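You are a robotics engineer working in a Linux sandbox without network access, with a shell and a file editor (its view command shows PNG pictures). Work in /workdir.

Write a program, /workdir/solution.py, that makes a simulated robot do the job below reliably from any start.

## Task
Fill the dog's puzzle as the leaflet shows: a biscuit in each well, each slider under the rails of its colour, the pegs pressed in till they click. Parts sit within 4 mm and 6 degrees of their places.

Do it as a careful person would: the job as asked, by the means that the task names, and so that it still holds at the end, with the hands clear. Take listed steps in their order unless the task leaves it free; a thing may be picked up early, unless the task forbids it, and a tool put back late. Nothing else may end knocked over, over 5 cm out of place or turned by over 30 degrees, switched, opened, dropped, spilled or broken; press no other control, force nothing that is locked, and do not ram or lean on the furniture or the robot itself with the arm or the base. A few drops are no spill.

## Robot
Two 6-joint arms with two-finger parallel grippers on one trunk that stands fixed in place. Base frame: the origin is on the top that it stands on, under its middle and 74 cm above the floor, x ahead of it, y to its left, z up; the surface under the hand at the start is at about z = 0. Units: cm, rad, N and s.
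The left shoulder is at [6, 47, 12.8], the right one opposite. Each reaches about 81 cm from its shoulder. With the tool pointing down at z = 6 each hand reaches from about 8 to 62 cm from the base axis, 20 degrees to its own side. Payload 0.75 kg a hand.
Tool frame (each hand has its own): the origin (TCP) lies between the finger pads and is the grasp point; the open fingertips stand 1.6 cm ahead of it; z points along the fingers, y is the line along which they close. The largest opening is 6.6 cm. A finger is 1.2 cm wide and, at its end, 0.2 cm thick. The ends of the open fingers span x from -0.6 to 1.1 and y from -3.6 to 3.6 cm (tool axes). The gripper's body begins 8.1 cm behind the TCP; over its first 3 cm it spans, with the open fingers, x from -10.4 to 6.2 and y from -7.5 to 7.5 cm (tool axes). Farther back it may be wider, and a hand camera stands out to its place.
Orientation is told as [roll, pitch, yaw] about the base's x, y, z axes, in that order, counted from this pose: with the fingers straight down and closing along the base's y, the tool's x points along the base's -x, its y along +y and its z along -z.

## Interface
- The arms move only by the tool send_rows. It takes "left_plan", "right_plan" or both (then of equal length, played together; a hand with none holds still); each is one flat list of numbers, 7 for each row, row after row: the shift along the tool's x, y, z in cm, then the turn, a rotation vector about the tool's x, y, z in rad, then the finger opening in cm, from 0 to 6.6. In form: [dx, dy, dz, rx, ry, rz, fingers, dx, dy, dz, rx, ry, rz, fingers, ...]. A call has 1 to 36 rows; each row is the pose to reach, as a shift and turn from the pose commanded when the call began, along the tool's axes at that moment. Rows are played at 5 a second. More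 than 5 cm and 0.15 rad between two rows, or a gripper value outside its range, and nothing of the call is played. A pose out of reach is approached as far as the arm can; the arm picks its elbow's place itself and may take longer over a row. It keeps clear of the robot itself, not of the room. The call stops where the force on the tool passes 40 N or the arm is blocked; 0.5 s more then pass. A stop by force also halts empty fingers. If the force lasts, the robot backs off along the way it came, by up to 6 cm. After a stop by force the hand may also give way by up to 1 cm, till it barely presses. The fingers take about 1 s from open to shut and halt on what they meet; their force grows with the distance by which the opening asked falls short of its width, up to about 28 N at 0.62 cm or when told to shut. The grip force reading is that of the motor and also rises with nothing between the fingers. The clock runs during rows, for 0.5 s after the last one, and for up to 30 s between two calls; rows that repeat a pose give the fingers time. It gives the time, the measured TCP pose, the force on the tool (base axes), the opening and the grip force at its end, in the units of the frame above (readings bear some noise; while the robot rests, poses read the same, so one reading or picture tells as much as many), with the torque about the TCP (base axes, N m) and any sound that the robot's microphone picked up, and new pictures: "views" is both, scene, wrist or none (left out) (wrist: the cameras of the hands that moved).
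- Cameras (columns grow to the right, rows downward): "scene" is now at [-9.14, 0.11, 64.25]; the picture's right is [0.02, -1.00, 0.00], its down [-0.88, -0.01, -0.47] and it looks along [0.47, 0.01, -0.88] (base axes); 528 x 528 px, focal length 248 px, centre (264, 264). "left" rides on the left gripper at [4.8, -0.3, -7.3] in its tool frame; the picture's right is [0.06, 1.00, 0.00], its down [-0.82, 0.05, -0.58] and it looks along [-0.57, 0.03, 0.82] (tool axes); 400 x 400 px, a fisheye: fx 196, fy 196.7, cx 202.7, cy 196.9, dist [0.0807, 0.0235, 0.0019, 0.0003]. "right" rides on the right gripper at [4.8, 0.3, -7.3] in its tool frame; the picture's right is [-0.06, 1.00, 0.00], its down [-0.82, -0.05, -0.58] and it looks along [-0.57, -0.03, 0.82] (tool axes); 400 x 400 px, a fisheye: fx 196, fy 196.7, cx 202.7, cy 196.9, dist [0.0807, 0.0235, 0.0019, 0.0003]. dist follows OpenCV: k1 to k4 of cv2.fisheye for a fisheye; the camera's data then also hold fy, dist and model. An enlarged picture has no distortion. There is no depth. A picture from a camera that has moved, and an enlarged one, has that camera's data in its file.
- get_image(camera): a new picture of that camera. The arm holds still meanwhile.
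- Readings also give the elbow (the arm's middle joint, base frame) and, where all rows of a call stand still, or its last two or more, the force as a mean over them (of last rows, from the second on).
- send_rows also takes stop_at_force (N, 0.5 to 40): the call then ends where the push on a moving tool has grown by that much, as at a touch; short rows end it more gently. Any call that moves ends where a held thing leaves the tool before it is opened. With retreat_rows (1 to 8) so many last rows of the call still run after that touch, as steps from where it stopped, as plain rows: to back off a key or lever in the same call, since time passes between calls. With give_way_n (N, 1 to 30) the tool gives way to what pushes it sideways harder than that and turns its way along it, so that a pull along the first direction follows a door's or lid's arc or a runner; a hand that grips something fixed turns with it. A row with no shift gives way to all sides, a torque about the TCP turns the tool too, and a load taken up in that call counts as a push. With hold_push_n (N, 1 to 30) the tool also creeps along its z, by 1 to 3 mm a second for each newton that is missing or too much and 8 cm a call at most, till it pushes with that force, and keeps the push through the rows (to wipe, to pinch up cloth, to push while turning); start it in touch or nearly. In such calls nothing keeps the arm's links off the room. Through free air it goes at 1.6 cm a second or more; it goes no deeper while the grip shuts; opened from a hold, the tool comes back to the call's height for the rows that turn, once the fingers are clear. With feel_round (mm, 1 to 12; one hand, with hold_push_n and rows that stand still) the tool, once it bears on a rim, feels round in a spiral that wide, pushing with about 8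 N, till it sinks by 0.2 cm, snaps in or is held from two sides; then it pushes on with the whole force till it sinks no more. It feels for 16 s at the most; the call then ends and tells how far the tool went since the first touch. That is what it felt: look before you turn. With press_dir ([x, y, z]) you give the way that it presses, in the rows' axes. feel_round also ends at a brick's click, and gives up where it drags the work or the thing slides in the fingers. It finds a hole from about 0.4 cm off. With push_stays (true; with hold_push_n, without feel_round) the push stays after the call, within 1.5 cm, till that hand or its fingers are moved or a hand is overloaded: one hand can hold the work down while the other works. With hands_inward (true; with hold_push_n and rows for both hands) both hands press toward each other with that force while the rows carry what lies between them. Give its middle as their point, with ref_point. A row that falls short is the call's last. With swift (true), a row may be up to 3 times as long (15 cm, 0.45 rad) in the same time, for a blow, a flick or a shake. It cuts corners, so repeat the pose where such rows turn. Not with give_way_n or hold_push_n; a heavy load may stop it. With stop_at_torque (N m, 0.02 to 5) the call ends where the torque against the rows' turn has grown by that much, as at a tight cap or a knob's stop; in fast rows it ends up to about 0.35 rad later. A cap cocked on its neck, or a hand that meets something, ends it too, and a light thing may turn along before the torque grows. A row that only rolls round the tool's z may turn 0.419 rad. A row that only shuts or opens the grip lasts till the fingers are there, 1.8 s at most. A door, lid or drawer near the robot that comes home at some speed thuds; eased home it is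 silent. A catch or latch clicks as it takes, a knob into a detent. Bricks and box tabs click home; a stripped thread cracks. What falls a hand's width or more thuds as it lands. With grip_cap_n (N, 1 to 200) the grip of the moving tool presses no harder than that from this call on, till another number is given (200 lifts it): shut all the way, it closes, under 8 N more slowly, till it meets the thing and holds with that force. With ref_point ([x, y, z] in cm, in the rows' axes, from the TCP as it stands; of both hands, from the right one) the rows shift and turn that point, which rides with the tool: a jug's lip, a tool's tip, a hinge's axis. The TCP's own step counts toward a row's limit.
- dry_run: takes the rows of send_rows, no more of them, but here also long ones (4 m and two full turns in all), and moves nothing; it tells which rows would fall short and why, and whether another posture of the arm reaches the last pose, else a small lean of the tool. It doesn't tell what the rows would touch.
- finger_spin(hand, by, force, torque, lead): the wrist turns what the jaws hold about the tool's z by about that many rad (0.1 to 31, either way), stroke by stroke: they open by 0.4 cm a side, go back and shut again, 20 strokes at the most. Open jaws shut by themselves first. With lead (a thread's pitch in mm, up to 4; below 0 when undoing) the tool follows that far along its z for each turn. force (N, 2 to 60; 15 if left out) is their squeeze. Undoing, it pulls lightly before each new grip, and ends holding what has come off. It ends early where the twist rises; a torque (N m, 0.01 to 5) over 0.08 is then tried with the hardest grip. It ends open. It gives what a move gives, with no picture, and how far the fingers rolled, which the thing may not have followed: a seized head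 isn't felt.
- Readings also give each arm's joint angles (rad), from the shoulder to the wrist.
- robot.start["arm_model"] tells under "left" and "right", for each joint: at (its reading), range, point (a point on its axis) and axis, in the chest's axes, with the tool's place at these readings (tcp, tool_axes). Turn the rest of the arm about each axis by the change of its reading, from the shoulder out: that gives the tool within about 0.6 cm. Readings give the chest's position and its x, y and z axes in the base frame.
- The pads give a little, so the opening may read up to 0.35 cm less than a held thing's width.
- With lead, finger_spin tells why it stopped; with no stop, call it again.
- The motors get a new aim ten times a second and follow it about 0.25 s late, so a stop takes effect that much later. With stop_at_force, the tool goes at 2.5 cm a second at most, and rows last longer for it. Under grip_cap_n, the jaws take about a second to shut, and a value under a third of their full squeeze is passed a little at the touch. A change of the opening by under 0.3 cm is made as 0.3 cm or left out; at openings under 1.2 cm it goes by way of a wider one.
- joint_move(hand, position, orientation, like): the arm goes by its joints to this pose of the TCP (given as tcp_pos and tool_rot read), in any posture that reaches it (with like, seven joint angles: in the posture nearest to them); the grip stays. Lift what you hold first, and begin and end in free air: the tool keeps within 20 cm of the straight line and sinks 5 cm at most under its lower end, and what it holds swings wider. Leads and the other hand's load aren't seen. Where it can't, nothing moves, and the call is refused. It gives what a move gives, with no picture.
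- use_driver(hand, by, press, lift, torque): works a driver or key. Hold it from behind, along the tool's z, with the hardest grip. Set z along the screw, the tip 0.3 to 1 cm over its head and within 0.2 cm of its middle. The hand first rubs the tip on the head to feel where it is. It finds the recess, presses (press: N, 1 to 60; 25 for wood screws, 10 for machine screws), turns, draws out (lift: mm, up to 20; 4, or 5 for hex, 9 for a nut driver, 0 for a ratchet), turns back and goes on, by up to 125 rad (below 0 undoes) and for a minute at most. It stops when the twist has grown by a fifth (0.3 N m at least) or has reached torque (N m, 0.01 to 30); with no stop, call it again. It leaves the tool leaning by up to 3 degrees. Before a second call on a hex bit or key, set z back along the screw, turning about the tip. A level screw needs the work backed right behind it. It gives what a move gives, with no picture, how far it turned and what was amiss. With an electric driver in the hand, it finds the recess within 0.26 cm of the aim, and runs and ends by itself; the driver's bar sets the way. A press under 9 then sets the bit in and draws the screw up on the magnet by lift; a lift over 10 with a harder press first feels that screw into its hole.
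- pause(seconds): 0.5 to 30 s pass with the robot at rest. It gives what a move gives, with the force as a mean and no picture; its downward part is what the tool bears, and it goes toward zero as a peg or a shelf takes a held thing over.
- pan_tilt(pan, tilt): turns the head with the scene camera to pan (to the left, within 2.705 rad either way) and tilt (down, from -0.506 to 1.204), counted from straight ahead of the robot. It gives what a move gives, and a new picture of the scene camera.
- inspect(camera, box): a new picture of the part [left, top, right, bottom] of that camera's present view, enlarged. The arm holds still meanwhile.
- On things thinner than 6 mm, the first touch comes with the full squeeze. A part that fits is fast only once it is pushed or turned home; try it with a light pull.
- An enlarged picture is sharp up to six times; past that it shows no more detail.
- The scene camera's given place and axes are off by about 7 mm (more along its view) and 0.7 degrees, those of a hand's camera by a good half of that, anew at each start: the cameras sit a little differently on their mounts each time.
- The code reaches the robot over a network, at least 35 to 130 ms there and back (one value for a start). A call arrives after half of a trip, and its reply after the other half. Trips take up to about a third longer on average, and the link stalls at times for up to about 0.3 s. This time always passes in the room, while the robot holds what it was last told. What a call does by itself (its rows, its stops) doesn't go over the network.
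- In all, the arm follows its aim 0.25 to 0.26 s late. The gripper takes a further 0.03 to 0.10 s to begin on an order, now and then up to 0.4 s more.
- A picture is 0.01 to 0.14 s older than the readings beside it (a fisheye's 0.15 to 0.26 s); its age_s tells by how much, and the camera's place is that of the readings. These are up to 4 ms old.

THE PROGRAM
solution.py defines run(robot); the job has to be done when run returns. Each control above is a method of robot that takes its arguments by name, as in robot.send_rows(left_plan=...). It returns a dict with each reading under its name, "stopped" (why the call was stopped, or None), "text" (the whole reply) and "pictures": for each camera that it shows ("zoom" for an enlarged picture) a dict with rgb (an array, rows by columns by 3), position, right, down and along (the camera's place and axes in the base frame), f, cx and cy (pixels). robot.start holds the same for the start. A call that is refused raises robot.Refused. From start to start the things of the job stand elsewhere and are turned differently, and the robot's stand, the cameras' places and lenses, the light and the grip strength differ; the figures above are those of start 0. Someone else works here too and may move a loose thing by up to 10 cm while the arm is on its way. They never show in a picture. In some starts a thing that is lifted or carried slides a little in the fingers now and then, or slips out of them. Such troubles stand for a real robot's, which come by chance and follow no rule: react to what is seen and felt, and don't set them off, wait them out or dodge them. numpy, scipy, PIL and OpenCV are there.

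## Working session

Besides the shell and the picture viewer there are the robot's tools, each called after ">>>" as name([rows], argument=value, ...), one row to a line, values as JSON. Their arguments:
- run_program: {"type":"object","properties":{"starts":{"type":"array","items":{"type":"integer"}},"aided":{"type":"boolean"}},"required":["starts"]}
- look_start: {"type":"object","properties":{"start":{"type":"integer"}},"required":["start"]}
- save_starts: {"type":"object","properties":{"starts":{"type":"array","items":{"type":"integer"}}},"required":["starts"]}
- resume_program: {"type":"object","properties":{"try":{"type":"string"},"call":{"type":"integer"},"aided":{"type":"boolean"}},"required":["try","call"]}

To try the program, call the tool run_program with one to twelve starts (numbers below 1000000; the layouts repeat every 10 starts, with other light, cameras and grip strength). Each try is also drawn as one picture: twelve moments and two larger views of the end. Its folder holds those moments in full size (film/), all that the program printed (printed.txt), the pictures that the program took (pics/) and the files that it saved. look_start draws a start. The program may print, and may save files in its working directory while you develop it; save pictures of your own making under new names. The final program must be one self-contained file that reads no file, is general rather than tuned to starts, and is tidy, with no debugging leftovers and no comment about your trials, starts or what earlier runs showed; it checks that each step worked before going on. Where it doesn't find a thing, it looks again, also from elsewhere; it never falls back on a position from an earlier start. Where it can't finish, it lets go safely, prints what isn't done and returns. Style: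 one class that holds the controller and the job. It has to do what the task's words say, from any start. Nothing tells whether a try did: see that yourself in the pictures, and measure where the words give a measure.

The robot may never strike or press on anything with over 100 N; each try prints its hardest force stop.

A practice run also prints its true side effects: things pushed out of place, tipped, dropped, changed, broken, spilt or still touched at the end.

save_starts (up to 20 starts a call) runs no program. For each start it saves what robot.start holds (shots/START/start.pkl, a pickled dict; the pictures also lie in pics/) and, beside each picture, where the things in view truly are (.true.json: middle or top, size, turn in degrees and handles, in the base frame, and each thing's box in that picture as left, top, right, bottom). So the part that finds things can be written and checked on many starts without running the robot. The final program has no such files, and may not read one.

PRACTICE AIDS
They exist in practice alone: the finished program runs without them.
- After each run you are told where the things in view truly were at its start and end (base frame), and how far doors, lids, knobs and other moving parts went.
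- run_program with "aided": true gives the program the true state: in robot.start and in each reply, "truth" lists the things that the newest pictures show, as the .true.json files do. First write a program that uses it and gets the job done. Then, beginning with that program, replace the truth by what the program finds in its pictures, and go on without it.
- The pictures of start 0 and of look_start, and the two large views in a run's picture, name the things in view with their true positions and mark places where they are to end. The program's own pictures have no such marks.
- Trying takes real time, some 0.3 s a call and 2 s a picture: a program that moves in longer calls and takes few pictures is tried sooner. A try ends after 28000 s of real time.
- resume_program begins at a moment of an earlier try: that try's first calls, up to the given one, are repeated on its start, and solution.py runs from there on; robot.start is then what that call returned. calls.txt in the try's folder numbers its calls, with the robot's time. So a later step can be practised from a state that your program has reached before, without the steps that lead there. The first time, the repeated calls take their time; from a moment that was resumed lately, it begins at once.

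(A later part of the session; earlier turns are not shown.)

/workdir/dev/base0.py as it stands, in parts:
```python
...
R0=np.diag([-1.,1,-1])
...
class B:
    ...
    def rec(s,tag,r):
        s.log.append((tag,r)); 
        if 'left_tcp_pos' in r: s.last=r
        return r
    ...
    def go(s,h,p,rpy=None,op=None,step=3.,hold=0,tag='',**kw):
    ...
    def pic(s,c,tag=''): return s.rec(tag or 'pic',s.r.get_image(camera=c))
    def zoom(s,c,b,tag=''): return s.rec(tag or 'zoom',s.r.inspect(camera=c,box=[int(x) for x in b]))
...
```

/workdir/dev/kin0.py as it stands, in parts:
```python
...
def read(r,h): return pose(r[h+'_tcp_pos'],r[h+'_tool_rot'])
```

View /workdir/pics/a.png

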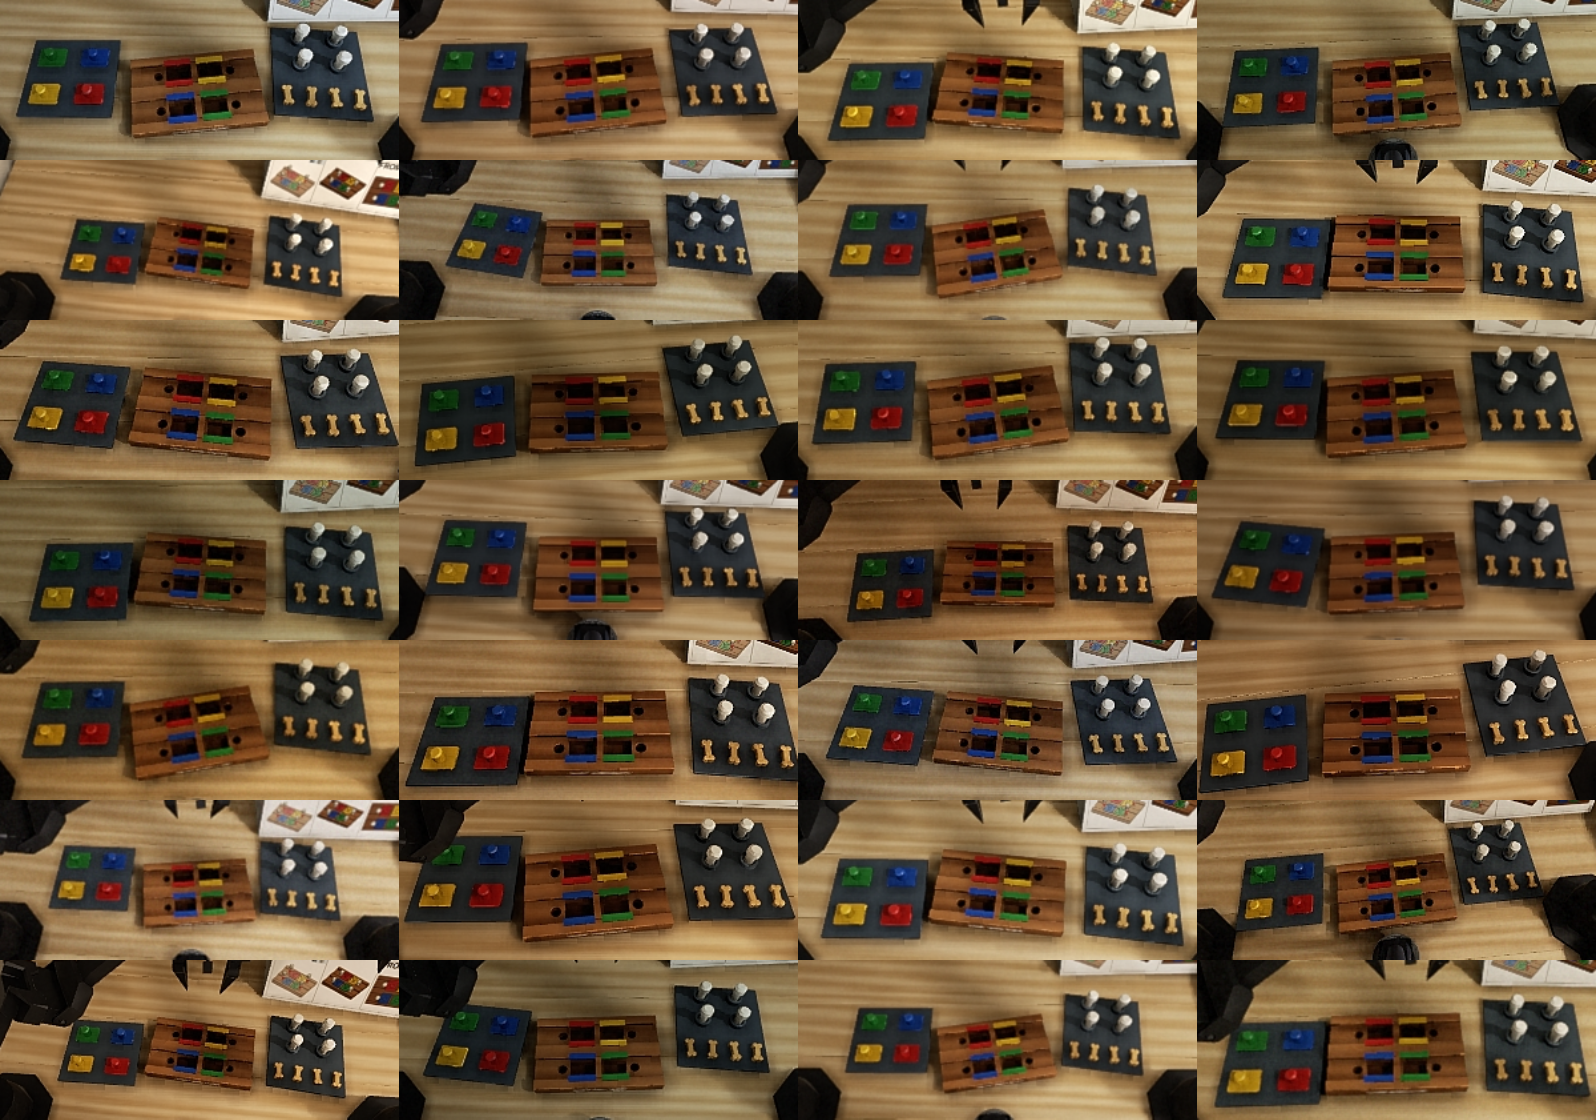

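View /workdir/pics/b.png

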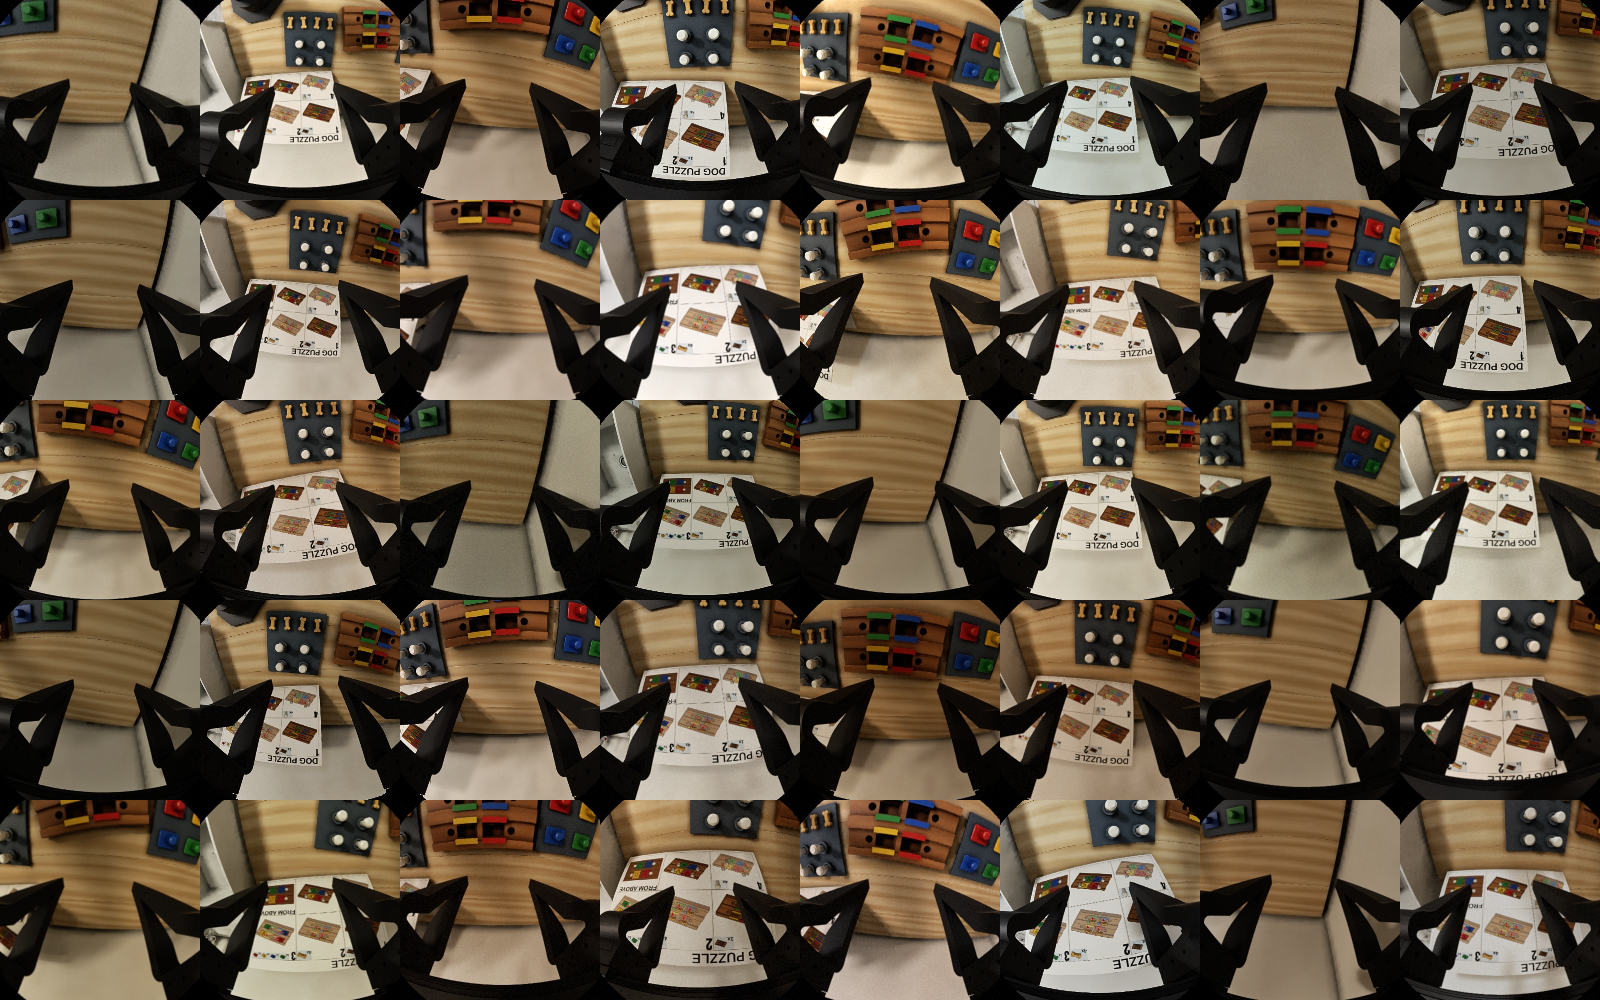

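```bash
cd /workdir; cat > dev/p1_geom.py <<'EOF'
"""Fill the dog's puzzle: biscuits into the wells, sliders under their rails, pegs into the holes.

Lengths are in cm, angles in rad, poses are 4 x 4 matrices.
"""
from types import SimpleNamespace

import cv2
import numpy as np
from scipy.spatial import ConvexHull
from scipy.spatial.transform import Rotation

inv = np.linalg.inv
norm = np.linalg.norm


# ---------------------------------------------------------------- poses

def shift(x=0.0, y=0.0, z=0.0):
    pose = np.eye(4)
    pose[:3, 3] = x, y, z
    return pose


def turn(x=0.0, y=0.0, z=0.0):
    pose = np.eye(4)
    pose[:3, :3] = cv2.Rodrigues(np.array([x, y, z], float))[0]
    return pose


def flat(x, y, z, yaw):
    return shift(x, y, z) @ turn(z=yaw)


def apply(pose, points):
    return np.asarray(points, float) @ pose[:3, :3].T + pose[:3, 3]


def unit(vectors):
    return vectors / np.maximum(norm(vectors, axis=-1, keepdims=True), 1e-9)


def yaw_of(pose):
    return np.arctan2(pose[1, 0] - pose[0, 1], pose[0, 0] + pose[1, 1])


def wrap(angle, period=2 * np.pi):
    return (angle + period / 2) % period - period / 2


def gap(pose, other):
    """The shift and the rotation vector, in world axes, that lead from other to pose."""
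    spin = Rotation.from_matrix(pose[:3, :3] @ other[:3, :3].T).as_rotvec()
    return np.r_[pose[:3, 3] - other[:3, 3], spin]


def nudged(pose, step):
    """The pose shifted by step[:3] and turned about its origin by step[3:], in world axes."""
    moved = turn(*step[3:]) @ pose
    moved[:3, 3] = pose[:3, 3] + step[:3]
    return moved


# ---------------------------------------------------------------- cameras

def camera_pose(picture):
    axes = np.array([picture["right"], picture["down"], picture["along"]], float).T
    pose = shift(*picture["position"])
    pose[:3, :3] = Rotation.from_matrix(axes).as_matrix()
    return pose


def fisheye_radius(angle, dist):
    return angle * np.polyval([*dist[::-1], 1.0], angle ** 2)


def project(picture, points):
    """Array coordinates (column, row) of points given in the camera's axes."""
    f = np.array([picture["f"], picture.get("fy", picture["f"])])
    centre = np.array([picture["cx"], picture["cy"]]) - 0.5
    if "dist" not in picture:
        return points[..., :2] / np.maximum(points[..., 2:], 1e-3) * f + centre
    off_axis = np.maximum(norm(points[..., :2], axis=-1, keepdims=True), 1e-9)
    angle = np.arctan2(off_axis, points[..., 2:])
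    return points[..., :2] / off_axis * fisheye_radius(angle, picture["dist"]) * f + centre


def rays_of(picture, pixels):
    """Unit directions in the camera's axes of array coordinates (column, row)."""
    f = np.array([picture["f"], picture.get("fy", picture["f"])])
    plane = (np.asarray(pixels, float) + 0.5 - [picture["cx"], picture["cy"]]) / f
    radius = norm(plane, axis=-1, keepdims=True)
    if "dist" in picture:
        table = np.linspace(0, 1.6, 400)
        angle = np.interp(radius, fisheye_radius(table, picture["dist"]), table)
    else:
        angle = np.arctan(radius)
    return np.concatenate([unit(plane) * np.sin(angle), np.cos(angle)], axis=-1)


def sample(image, pixels):
    """Bilinear samples of a float32 image at an (n, m, 2) array of coordinates."""
    return cv2.remap(image, pixels.astype(np.float32), None, cv2.INTER_LINEAR,
                     borderMode=cv2.BORDER_REPLICATE)


def in_frame(picture, pixels, margin=3):
    rows, columns = picture["rgb"].shape[:2]
    inside = (pixels >= margin).all(-1) & (pixels < [columns - margin, rows - margin]).all(-1)
    if "dist" in picture:
        inside &= norm(pixels - [picture["cx"], picture["cy"]], axis=-1) < 1.15 * picture["f"]
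    return inside


# ---------------------------------------------------------------- solids

def solid(corners, paint, spacing=0.2):
    """A convex solid: its bounding planes, and points along its edges with the two faces there."""
    corners = np.asarray(corners, float)
    hull = ConvexHull(corners)
    normals = hull.equations[:, :3]
    marks = []
    for face, (triangle, neighbours) in enumerate(zip(hull.simplices, hull.neighbors)):
        for k, other in enumerate(neighbours):
            if other > face and normals[face] @ normals[other] < 1 - 1e-6:
                a, b = corners[np.delete(triangle, k)]
                count = max(1, round(norm(b - a) / spacing))
                marks += [np.r_[a + (b - a) * (i + 0.5) / count, (b - a) / count, normals[face], normals[other]]
                          for i in range(count)]
    middle = (corners.min(0) + corners.max(0)) / 2
    return SimpleNamespace(paint=paint, planes=np.unique(hull.equations.round(6) + 0.0, axis=0), corners=corners,
                           marks=np.array(marks), middle=middle, radius=norm(corners - middle, axis=1).max())


def block(xs, ys, zs, paint, spacing=0.2):
    return solid([(x, y, z) for x in xs for y in ys for z in zs], paint, spacing)


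def lathe(profile, paint, x=0.0, y=0.0, sides=32):
    """A convex solid of revolution about an upright axis; the profile lists (radius, height)."""
    angles = np.arange(sides) * 2 * np.pi / sides
    return solid([(x + r * np.cos(a), y + r * np.sin(a), z) for r, z in profile for a in angles], paint)


def entry_depths(body, eye, directions):
    """How far each ray from the eye runs till it enters a solid (infinite if it misses)."""
    depths = np.full(len(directions), np.inf)
    to_middle = body.middle - eye
    near = np.flatnonzero((directions @ to_middle) ** 2 > to_middle @ to_middle - body.radius ** 2)
    if len(near):
        slope = directions[near] @ body.planes[:, :3].T
        slope[np.abs(slope) < 1e-9] = 1e-9
        cross = -(body.planes[:, :3] @ eye + body.planes[:, 3]) / slope
        enter = np.where(slope < 0, cross, -np.inf).max(1)
        leave = np.where(slope > 0, cross, np.inf).min(1)
        depths[near] = np.where((enter < leave) & (enter > 0), enter, np.inf)
    return depths


def cast(things, eye, directions):
    """For rays from the eye: depth of the first hit, index of the thing and of the paint (-1 if none)."""
    depth = np.full(len(directions), np.inf)
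    owner = np.full(len(directions), -1)
    paint = np.full(len(directions), -1)
    for index, thing in enumerate(things):
        local_eye = apply(inv(thing.pose), eye)
        local = directions @ thing.pose[:3, :3]
        for body in thing.shape:
            hit = entry_depths(body, local_eye, local)
            closer = hit < depth
            depth[closer], owner[closer], paint[closer] = hit[closer], index, body.paint
    return depth, owner, paint
EOF
cat > dev/shapes0.py <<'EOF'
RED,YELLOW,BLUE,GREEN,WOOD,TRAY,BAKE,WHITE,BLACK,TABLE=range(10)
D=dict(zt=2.95,zf=2.4,xc=4.0,ch=2.45,ri=1.86,ro=3.14,y0=.6,y1=6.3,rt=3.5,rb=3.0,wx=1.42,w0=1.2,w1=5.96,hy=7.7,hr=1.05,hi=.88,hc=.15,wz=.6,
  st=.5,sc=.3,sl=3.0,sw=2.3,kr=1.05,kc=.3,kh=3.0,
  br=.55,bx=1.55,by=.47,bw=.6,bh=1.2,bH=1.3,bc=.15,
  pr=1.35,pt=1.0,p1=4.85,p2=3.9,p3=3.6,ps=.8,pH=5.2,pb=1.0,
  so=1.6,sh=2.1,tz=.9)
WELLS={RED:(1,1),YELLOW:(1,-1),BLUE:(-1,1),GREEN:(-1,-1)}
def board_shape(d):
    S=[]
    for c,(sx,sy) in WELLS.items():
        for side in(1,-1):
            S.append(block([sx*d['xc']+side*d['ri'],sx*d['xc']+side*d['ro']],[sy*d['y0'],sy*d['y1']],[d['rb'],d['rt']],c))
    S.append(block([-8.5,8.5],[-13.5,13.5],[0,d['zf']],WOOD,.4))
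    for xs in([-8.5,-d['xc']-d['ch']],[-d['xc']+d['ch'],d['xc']-d['ch']],[d['xc']+d['ch'],8.5]):
        S.append(block(xs,[-13.5,13.5],[d['zf']-.01,d['zt']],WOOD,.4))
    return S
def slider_shape(d,c):
    l,w,k=d['sl'],d['sw'],d['sc']
    o=[(sx*a,sy*b) for sx in(1,-1) for sy in(1,-1) for a,b in((l,w-k),(l-k,w))]
    return [solid([(x,y,z) for x,y in o for z in(0,d['st'])],c),lathe([(d['kr'],d['st']),(d['kr'],d['kh']-d['kc']),(d['kr']-d['kc'],d['kh'])],c)]
def biscuit_shape(d):
    S=[lathe([(d['br'],0),(d['br'],d['bH']-.08),(d['br']-.08,d['bH'])],BAKE,sx*d['bx'],sy*d['by'],20) for sx in(1,-1) for sy in(1,-1)]
    w,c,h=d['bw'],d['bc'],d['bh']
    S.append(solid([(x,s*y,z) for x in(-d['bx'],d['bx']) for s in(1,-1) for y,z in((w-c,0.05),(w,c),(w,h-c),(w-c,h))],BAKE))
    return S
def peg_shape(d):
    return [lathe([(d['ps']-.15,0),(d['ps'],.15),(d['ps'],d['p3'])],WHITE),lathe([(d['pb'],d['p3']),(d['pr'],d['p2']),(d['pr'],d['p1']),(d['pt'],d['pH'])],WHITE)]
def tray_shape(d,a,b): return [block([-a/2,a/2],[-b/2,b/2],[0,d['tz']],TRAY,.4)]
def socket_shape(d): return [lathe([(d['so'],0),(d['so'],d['sh']-.9)],TRAY)]
EOF
cat > dev/viz.py <<'EOF'
import cv2, numpy as np
def draw(pic,pts,scale=2,gamma=.8,segs=None):
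    im=cv2.resize((255*(pic['rgb']/255.)**gamma).astype('uint8'),None,fx=scale,fy=scale,interpolation=cv2.INTER_CUBIC)
    for P,c in pts:
        for u,v in P:
            if abs(u)<5000 and abs(v)<5000: cv2.circle(im,(int(round(((u+.5)*scale-.5)*16)),int(round(((v+.5)*scale-.5)*16))),12,c,-1,cv2.LINE_AA,4)
    return im
def save(ims,path,cols=2):
    from PIL import Image
    h=max(i.shape[0] for i in ims); w=max(i.shape[1] for i in ims)
    M=np.zeros((h*((len(ims)+cols-1)//cols),w*cols,3),'uint8')
    for k,i in enumerate(ims): M[k//cols*h:k//cols*h+i.shape[0],k%cols*w:k%cols*w+i.shape[1]]=i
    Image.fromarray(M).save(path)
EOF
cat > /tmp/a.py <<'EOF'
import sys,json,pickle; sys.path.insert(0,'dev')
exec(open('dev/p1_geom.py').read()); exec(open('dev/shapes0.py').read())
np.set_printoptions(precision=3,suppress=True,linewidth=170)
def world(T):
    W=[]
    for t in T:
        n=t['name']; x,y,_=t['centre']; a=np.radians(t['yaw']); z=t['foot_top_z'][0]
        if n=='dog puzzle board': W.append(SimpleNamespace(shape=SB,pose=flat(x,y,0,a+np.pi/2)))
        elif n=='bone biscuit': W.append(SimpleNamespace(shape=SK,pose=flat(x,y,z,a)))
        elif n=='locking peg': W.append(SimpleNamespace(shape=SP,pose=flat(x,y,z,a)))
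        elif n.endswith('slider'): W.append(SimpleNamespace(shape=SS[n.split()[0]],pose=flat(x,y,z,a)))
        elif n.endswith('board'): W.append(SimpleNamespace(shape=tray_shape(D,*t['size'][:2]),pose=flat(x,y,z,a)))
    W.append(SimpleNamespace(shape=[block([5,38],[-38,38],[-1,0],TABLE,10)],pose=np.eye(4)))
    return W
SB=board_shape(D);SK=biscuit_shape(D);SP=peg_shape(D);SS={n:slider_shape(D,i) for i,n in enumerate('red yellow blue green'.split())}
C=[]
for s in range(30):
    d=pickle.load(open(f'shots/{s}/start.pkl','rb')); p=d['pictures']['scene']
    W=world(json.load(open(f'shots/{s}/pics/000_scene.true.json'))['things'])
    cam=camera_pose(p); g=np.stack(np.meshgrid(np.arange(100,430),np.arange(190,350)),-1)
    dep,own,paint=cast(W,cam[:3,3],rays_of(p,g.reshape(-1,2))@cam[:3,:3].T); paint=paint.reshape(g.shape[:2])
    im=p['rgb'].astype(float)
    best=None
    L=np.log(im+4); f=np.clip(L[...,0]-L[...,1]-.8,0,1)*1.,np.clip(L[...,1]-L[...,0]-.3,0,1),np.clip(L[...,2]-L[...,0]-.7,0,1)
    for dx in range(-9,10):
        for dy in range(-9,10):
            sc=sum(f[i][190+dy:350+dy,100+dx:430+dx][paint==k].sum() for i,k in enumerate((RED,GREEN,BLUE)))
            if best is None or sc>best[0]: best=(sc,dx,dy)
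    _,dx,dy=best; im=im[190+dy:350+dy,100+dx:430+dx]
    row=[np.median(im[cv2.erode((paint==k).astype('uint8'),np.ones((3,3)))>0],axis=0) if k!=BLACK else np.ones(3) for k in range(10)]
    C.append(row)
C=np.array(C); L=np.log(C+4)
print(C.mean(0)); 
print('table lum, r-g, b-g'); print(C[:,TABLE,1]); print((L[:,TABLE,0]-L[:,TABLE,1])); print((L[:,TABLE,2]-L[:,TABLE,1]))
N=C/C[:,TABLE][:,None]*C[:,TABLE].mean(0); L=np.log(N+4)
for k in range(10): print(k,N[:,k].mean(0),'lum sd',L[:,k].mean(1).std().round(3),'rg',(L[:,k,0]-L[:,k,1]).mean().round(2),(L[:,k,0]-L[:,k,1]).std().round(3),'bg',(L[:,k,2]-L[:,k,1]).mean().round(2),(L[:,k,2]-L[:,k,1]).std().round(3))
EOF
python3 /tmp/a.py
```

```text
[[111.85   14.233   9.6  ]
 [147.95  106.65   17.917]
 [ 14.617  35.283  83.717]
 [ 23.65   68.817  21.567]
 [ 91.467  51.333  22.3  ]
 [ 35.233  38.133  38.9  ]
 [144.65  112.383  66.417]
 [176.133 166.817 149.15 ]
 [  1.      1.      1.   ]
 [147.9   116.783  75.4  ]]
table lum, r-g, b-g
[129.  119.  145.  105.  139.  119.  127.  139.  117.   99.  115.  102.  106.  102.   98.   94.  108.  105.  118.  105.  137.   92.  152.  101.  130.   94.  126.  132.5
 139.  109. ]
[0.147 0.25  0.195 0.184 0.247 0.165 0.212 0.196 0.241 0.225 0.238 0.249 0.167 0.249 0.331 0.275 0.299 0.285 0.193 0.313 0.21  0.288 0.176 0.281 0.261 0.177 0.232 0.202
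 0.23  0.214]
[-0.305 -0.393 -0.409 -0.429 -0.42  -0.312 -0.409 -0.398 -0.426 -0.476 -0.448 -0.489 -0.41  -0.415 -0.514 -0.442 -0.56  -0.472 -0.327 -0.472 -0.354 -0.521 -0.349 -0.48
 -0.455 -0.411 -0.402 -0.428 -0.441 -0.397]
0 [112.057  14.07    9.441] lum sd 0.086 rg 1.86 0.089 bg -0.3 0.054
1 [148.575 107.155  17.843] lum sd 0.064 rg 0.32 0.009 bg -1.63 0.073
2 [14.476 35.111 84.093] lum sd 0.085 rg -0.75 0.061 bg 0.81 0.061
3 [23.48  68.872 21.356] lum sd 0.109 rg -0.98 0.087 bg -1.06 0.08
4 [91.795 51.469 22.167] lum sd 0.11 rg 0.55 0.025 bg -0.76 0.06
5 [35.027 37.994 38.849] lum sd 0.073 rg -0.07 0.032 bg 0.02 0.03
6 [145.144 113.674  67.768] lum sd 0.556 rg 0.22 0.077 bg -0.47 0.122
7 [176.094 167.576 150.622] lum sd 0.315 rg 0.05 0.027 bg -0.11 0.038
8 [1.016 1.02  1.035] lum sd 0.03 rg -0.0 0.01 bg 0.0 0.013
9 [147.9   116.783  75.4  ] lum sd 0.0 rg 0.23 0.0 bg -0.42 0.0
```

```bash
cd /workdir; P=runs/003_start0/pics; python3 -c "
from PIL import Image
import numpy as np
def L(n,s=800):
    im=Image.open('$P/'+n+'.png').convert('RGB')
    a=np.array(im.resize((s,s),Image.LANCZOS))/255.
    return (a**0.45*255).astype('uint8')[280:]
Image.fromarray(np.vstack([np.hstack([L('027_right'),L('030_right')]),np.hstack([L('033_right'),L('037_right')])])).save('pics/a.png')
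"
```

```text
(no output)
```

View /workdir/pics/a.png

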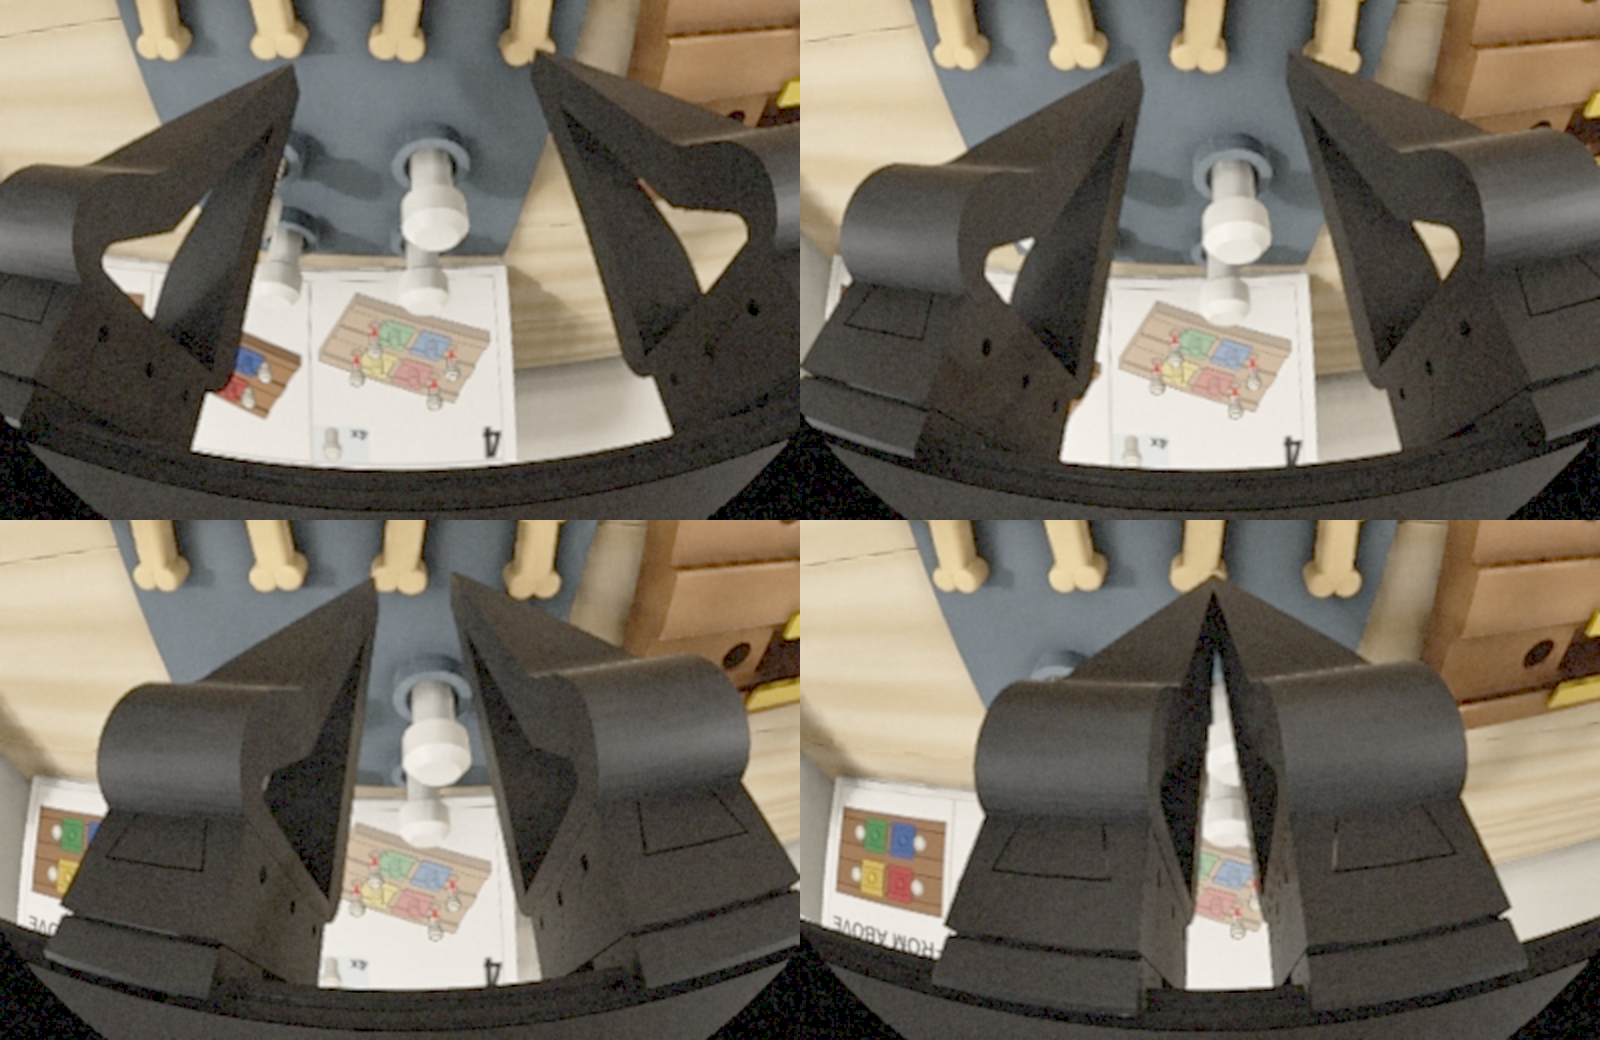

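```bash
cd /workdir; cat dev/p1_geom.py dev/base0.py > solution.py; cat >> solution.py <<'EOF'
def run(robot):
    b=B(robot); st=robot.start; b.rec('start',st)
    h='right'; sc=st['pictures']['scene']; cam=camera_pose(sc)
    def look(p,w=88):
        u,v=project(sc,apply(inv(cam),p)); b.zoom('scene',[u-w/2,v-w/2,u+w/2,v+w/2],'side')
    b.go(h,[24,-20,28],[0,0,0])
    for hh,p in(('right',[28,-5,22]),('left',[30,42,20])):
        b.go(hh,p,[0,0,0])
        for o in(6.6,4,2,0):
            b.go(hh,p,op=o,hold=4); b.pic(hh,'fish'); b.zoom(hh,[120,110,290,280],'tip')
    P=np.array([18,-3,25.]); al=unit(P-cam[:3,3]); z=unit(np.array([0,1,0])-al*al[1])
    for y,op in((al,0),(np.cross(al,z),3),(-np.cross(al,z),3)):
        R=np.array([np.cross(y,z),y,z]).T
        if y is al and R[2,0]>0: R=R@np.diag([-1,-1,1])
        r=b.go(h,P,Rot.from_matrix(R@R0).as_euler('xyz'),op=op,hold=3)
        look(np.array(r[h+'_tcp_pos'])-3*z)
    b.save()
EOF
```

```text
(no output)
```

>>> run_program(starts=[0])

```text
start 0: the program ran to its end; ended at 36 s after 33 calls; force stops 0; side effects: none; picture: runs/006_start0/film.png
truly, at the start (base frame, cm): dog puzzle board middle [20.5, -0.9, 1.7], turned -84.0 degrees; bone biscuit middle [19.9, -19.9, 1.6], turned 1.0 degrees; red slider middle [20.0, 21.9, 2.4], turned -90.0 degrees; bone biscuit middle [19.6, -24.8, 1.6], turned -9.0 degrees; yellow slider middle [20.0, 31.5, 2.4], turned -90.0 degrees; bone biscuit middle [19.2, -29.7, 1.6], turned 1.0 degrees; blue slider middle [29.0, 21.9, 2.4], turned -90.0 degrees; bone biscuit middle [18.9, -34.6, 1.6], turned -9.0 degrees; green slider middle [29.0, 31.5, 2.4], turned -90.0 degrees; locking peg middle [27.4, -23.7, 3.5], turned -94.0 degrees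; locking peg middle [26.9, -31.7, 3.5], turned -94.0 degrees; locking peg middle [33.9, -24.2, 3.5], turned -94.0 degrees; locking peg middle [33.4, -32.2, 3.5], turned -94.0 degrees; slider board middle [24.5, 26.7, 0.5], turned -90.0 degrees; leaflet middle [49.4, -38.9, 13.3], turned -89.0 degrees; biscuit board middle [26.2, -27.7, 1.1], turned -94.0 degrees
truly, at the end (base frame, cm): dog puzzle board middle [20.5, -0.9, 1.7], turned -84.0 degrees; bone biscuit middle [19.9, -19.9, 1.6], turned 1.0 degrees; red slider middle [20.0, 21.9, 2.4], turned -90.0 degrees; bone biscuit middle [19.6, -24.8, 1.6], turned -9.0 degrees; yellow slider middle [20.0, 31.5, 2.4], turned -90.0 degrees; bone biscuit middle [19.2, -29.7, 1.6], turned 1.0 degrees; blue slider middle [29.0, 21.9, 2.4], turned -90.0 degrees; bone biscuit middle [18.9, -34.6, 1.6], turned -9.0 degrees; green slider middle [29.0, 31.5, 2.4], turned -90.0 degrees; locking peg middle [26.9, -31.7, 3.5], turned -94.0 degrees; locking peg middle [33.4, -32.2, 3.5], turned -94.0 degrees; slider board middle [24.5, 26.7, 0.5], turned -90.0 degrees; biscuit board middle [26.2, -27.7, 1.1], turned -94.0 degrees
 right t 1.6 cmd [ 24 -20  28] err [ 0.   -0.21  0.41] [ 0.2 -0.5  0. ] F [0.6, 0.0, 2.0] op 6.6 0.1 
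 right t 3.4 cmd [28 -5 22] err [ 0.05 -0.13 -0.11] [-0.2 -0.1 -0. ] F [-3.4, -4.9, -2.9] op 6.6 0.0 
 right t 5.0 cmd [28 -5 22] err [ 0.1  -0.03 -0.09] [-0.1 -0.2 -0. ] F [-2.3, -5.0, -2.8] op 6.6 0.0 
 right t 7.2 cmd [28 -5 22] err [ 0.09 -0.01 -0.1 ] [-0.2 -0.2 -0. ] F [-2.7, -6.2, -2.3] op 4.0 0.1 
 right t 9.3 cmd [28 -5 22] err [ 0.09  0.   -0.11] [-0.4 -0.2  0.1] F [-2.5, -6.3, -1.8] op 2.0 0.0 
 right t 11.5 cmd [28 -5 22] err [ 0.11  0.06 -0.13] [-0.3 -0.3  0.1] F [0.1, 0.2, 0.8] op 0.0 21.8 
 left t 13.1 cmd [30 42 20] err [ 0.21  0.08 -0.1 ] [ 0.2  0.3 -0.3] F [4.2, -1.2, 1.9] op 6.6 0.0 
 left t 14.7 cmd [30 42 20] err [ 0.09  0.01 -0.15] [ 0.2  0.3 -0.4] F [2.7, -0.9, 1.3] op 6.6 0.0 
 left t 16.7 cmd [30 42 20] err [ 0.04 -0.11 -0.15] [0.4 0.2 0.1] F [3.6, -0.7, 1.9] op 4.0 0.1 
 left t 18.7 cmd [30 42 20] err [ 0.02 -0.12 -0.15] [0.2 0.2 0.1] F [1.5, -0.7, -0.1] op 2.0 0.2 
 left t 20.9 cmd [30 42 20] err [ 0.02 -0.08 -0.15] [0.3 0.2 0.1] F [1.7, -0.1, -0.3] op 0.0 21.5 
 right t 25.1 cmd [18. -3. 25.] err [ 0.13 -0.01  0.28] [ 0.1 -0.7 -0.2] F [0.1, 0.9, 2.6] op 0.0 21.6 
 right t 29.2 cmd [18. -3. 25.] err [ 0.   -0.01  0.12] [-0.1 -0.7 -0.1] F [-0.5, 0.1, 1.1] op 2.99 0.2 
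 right t 35.4 cmd [18. -3. 25.] err [-0.01 -0.1  -0.16] [-0.5  6.6 -0. ] F [-1.8, -1.7, -1.5] op 2.99 0.1
```

```bash
cd /workdir; cat > /tmp/a.py <<'EOF'
import pickle,sys; sys.path.insert(0,'dev')
from viz import *
L=pickle.load(open('runs/006_start0/log.pkl','rb'))
S=[draw(r['pictures']['zoom'],[],1,.45) for t,r in L if t=='side']
T=[draw(r['pictures']['zoom'],[],1.32,.45) for t,r in L if t=='tip']
save(S+[T[0],T[2],T[3]],'pics/a.png',3)
print([(r['pictures']['zoom']['f'],r['pictures']['zoom']['cx'],r['pictures']['zoom']['cy']) for t,r in L if t in('side','tip')])
EOF
python3 /tmp/a.py
```

```text
[(417.4, 193.8, 204.7), (417.4, 193.8, 204.7), (417.4, 193.8, 204.7), (417.4, 193.8, 204.7), (417.4, 193.8, 204.7), (417.4, 193.8, 204.7), (417.4, 193.8, 204.7), (417.4, 193.8, 204.7), (1484.9, 60.0, 438.0), (1484.9, 66.0, 432.0), (1484.9, 60.0, 426.0)]
```

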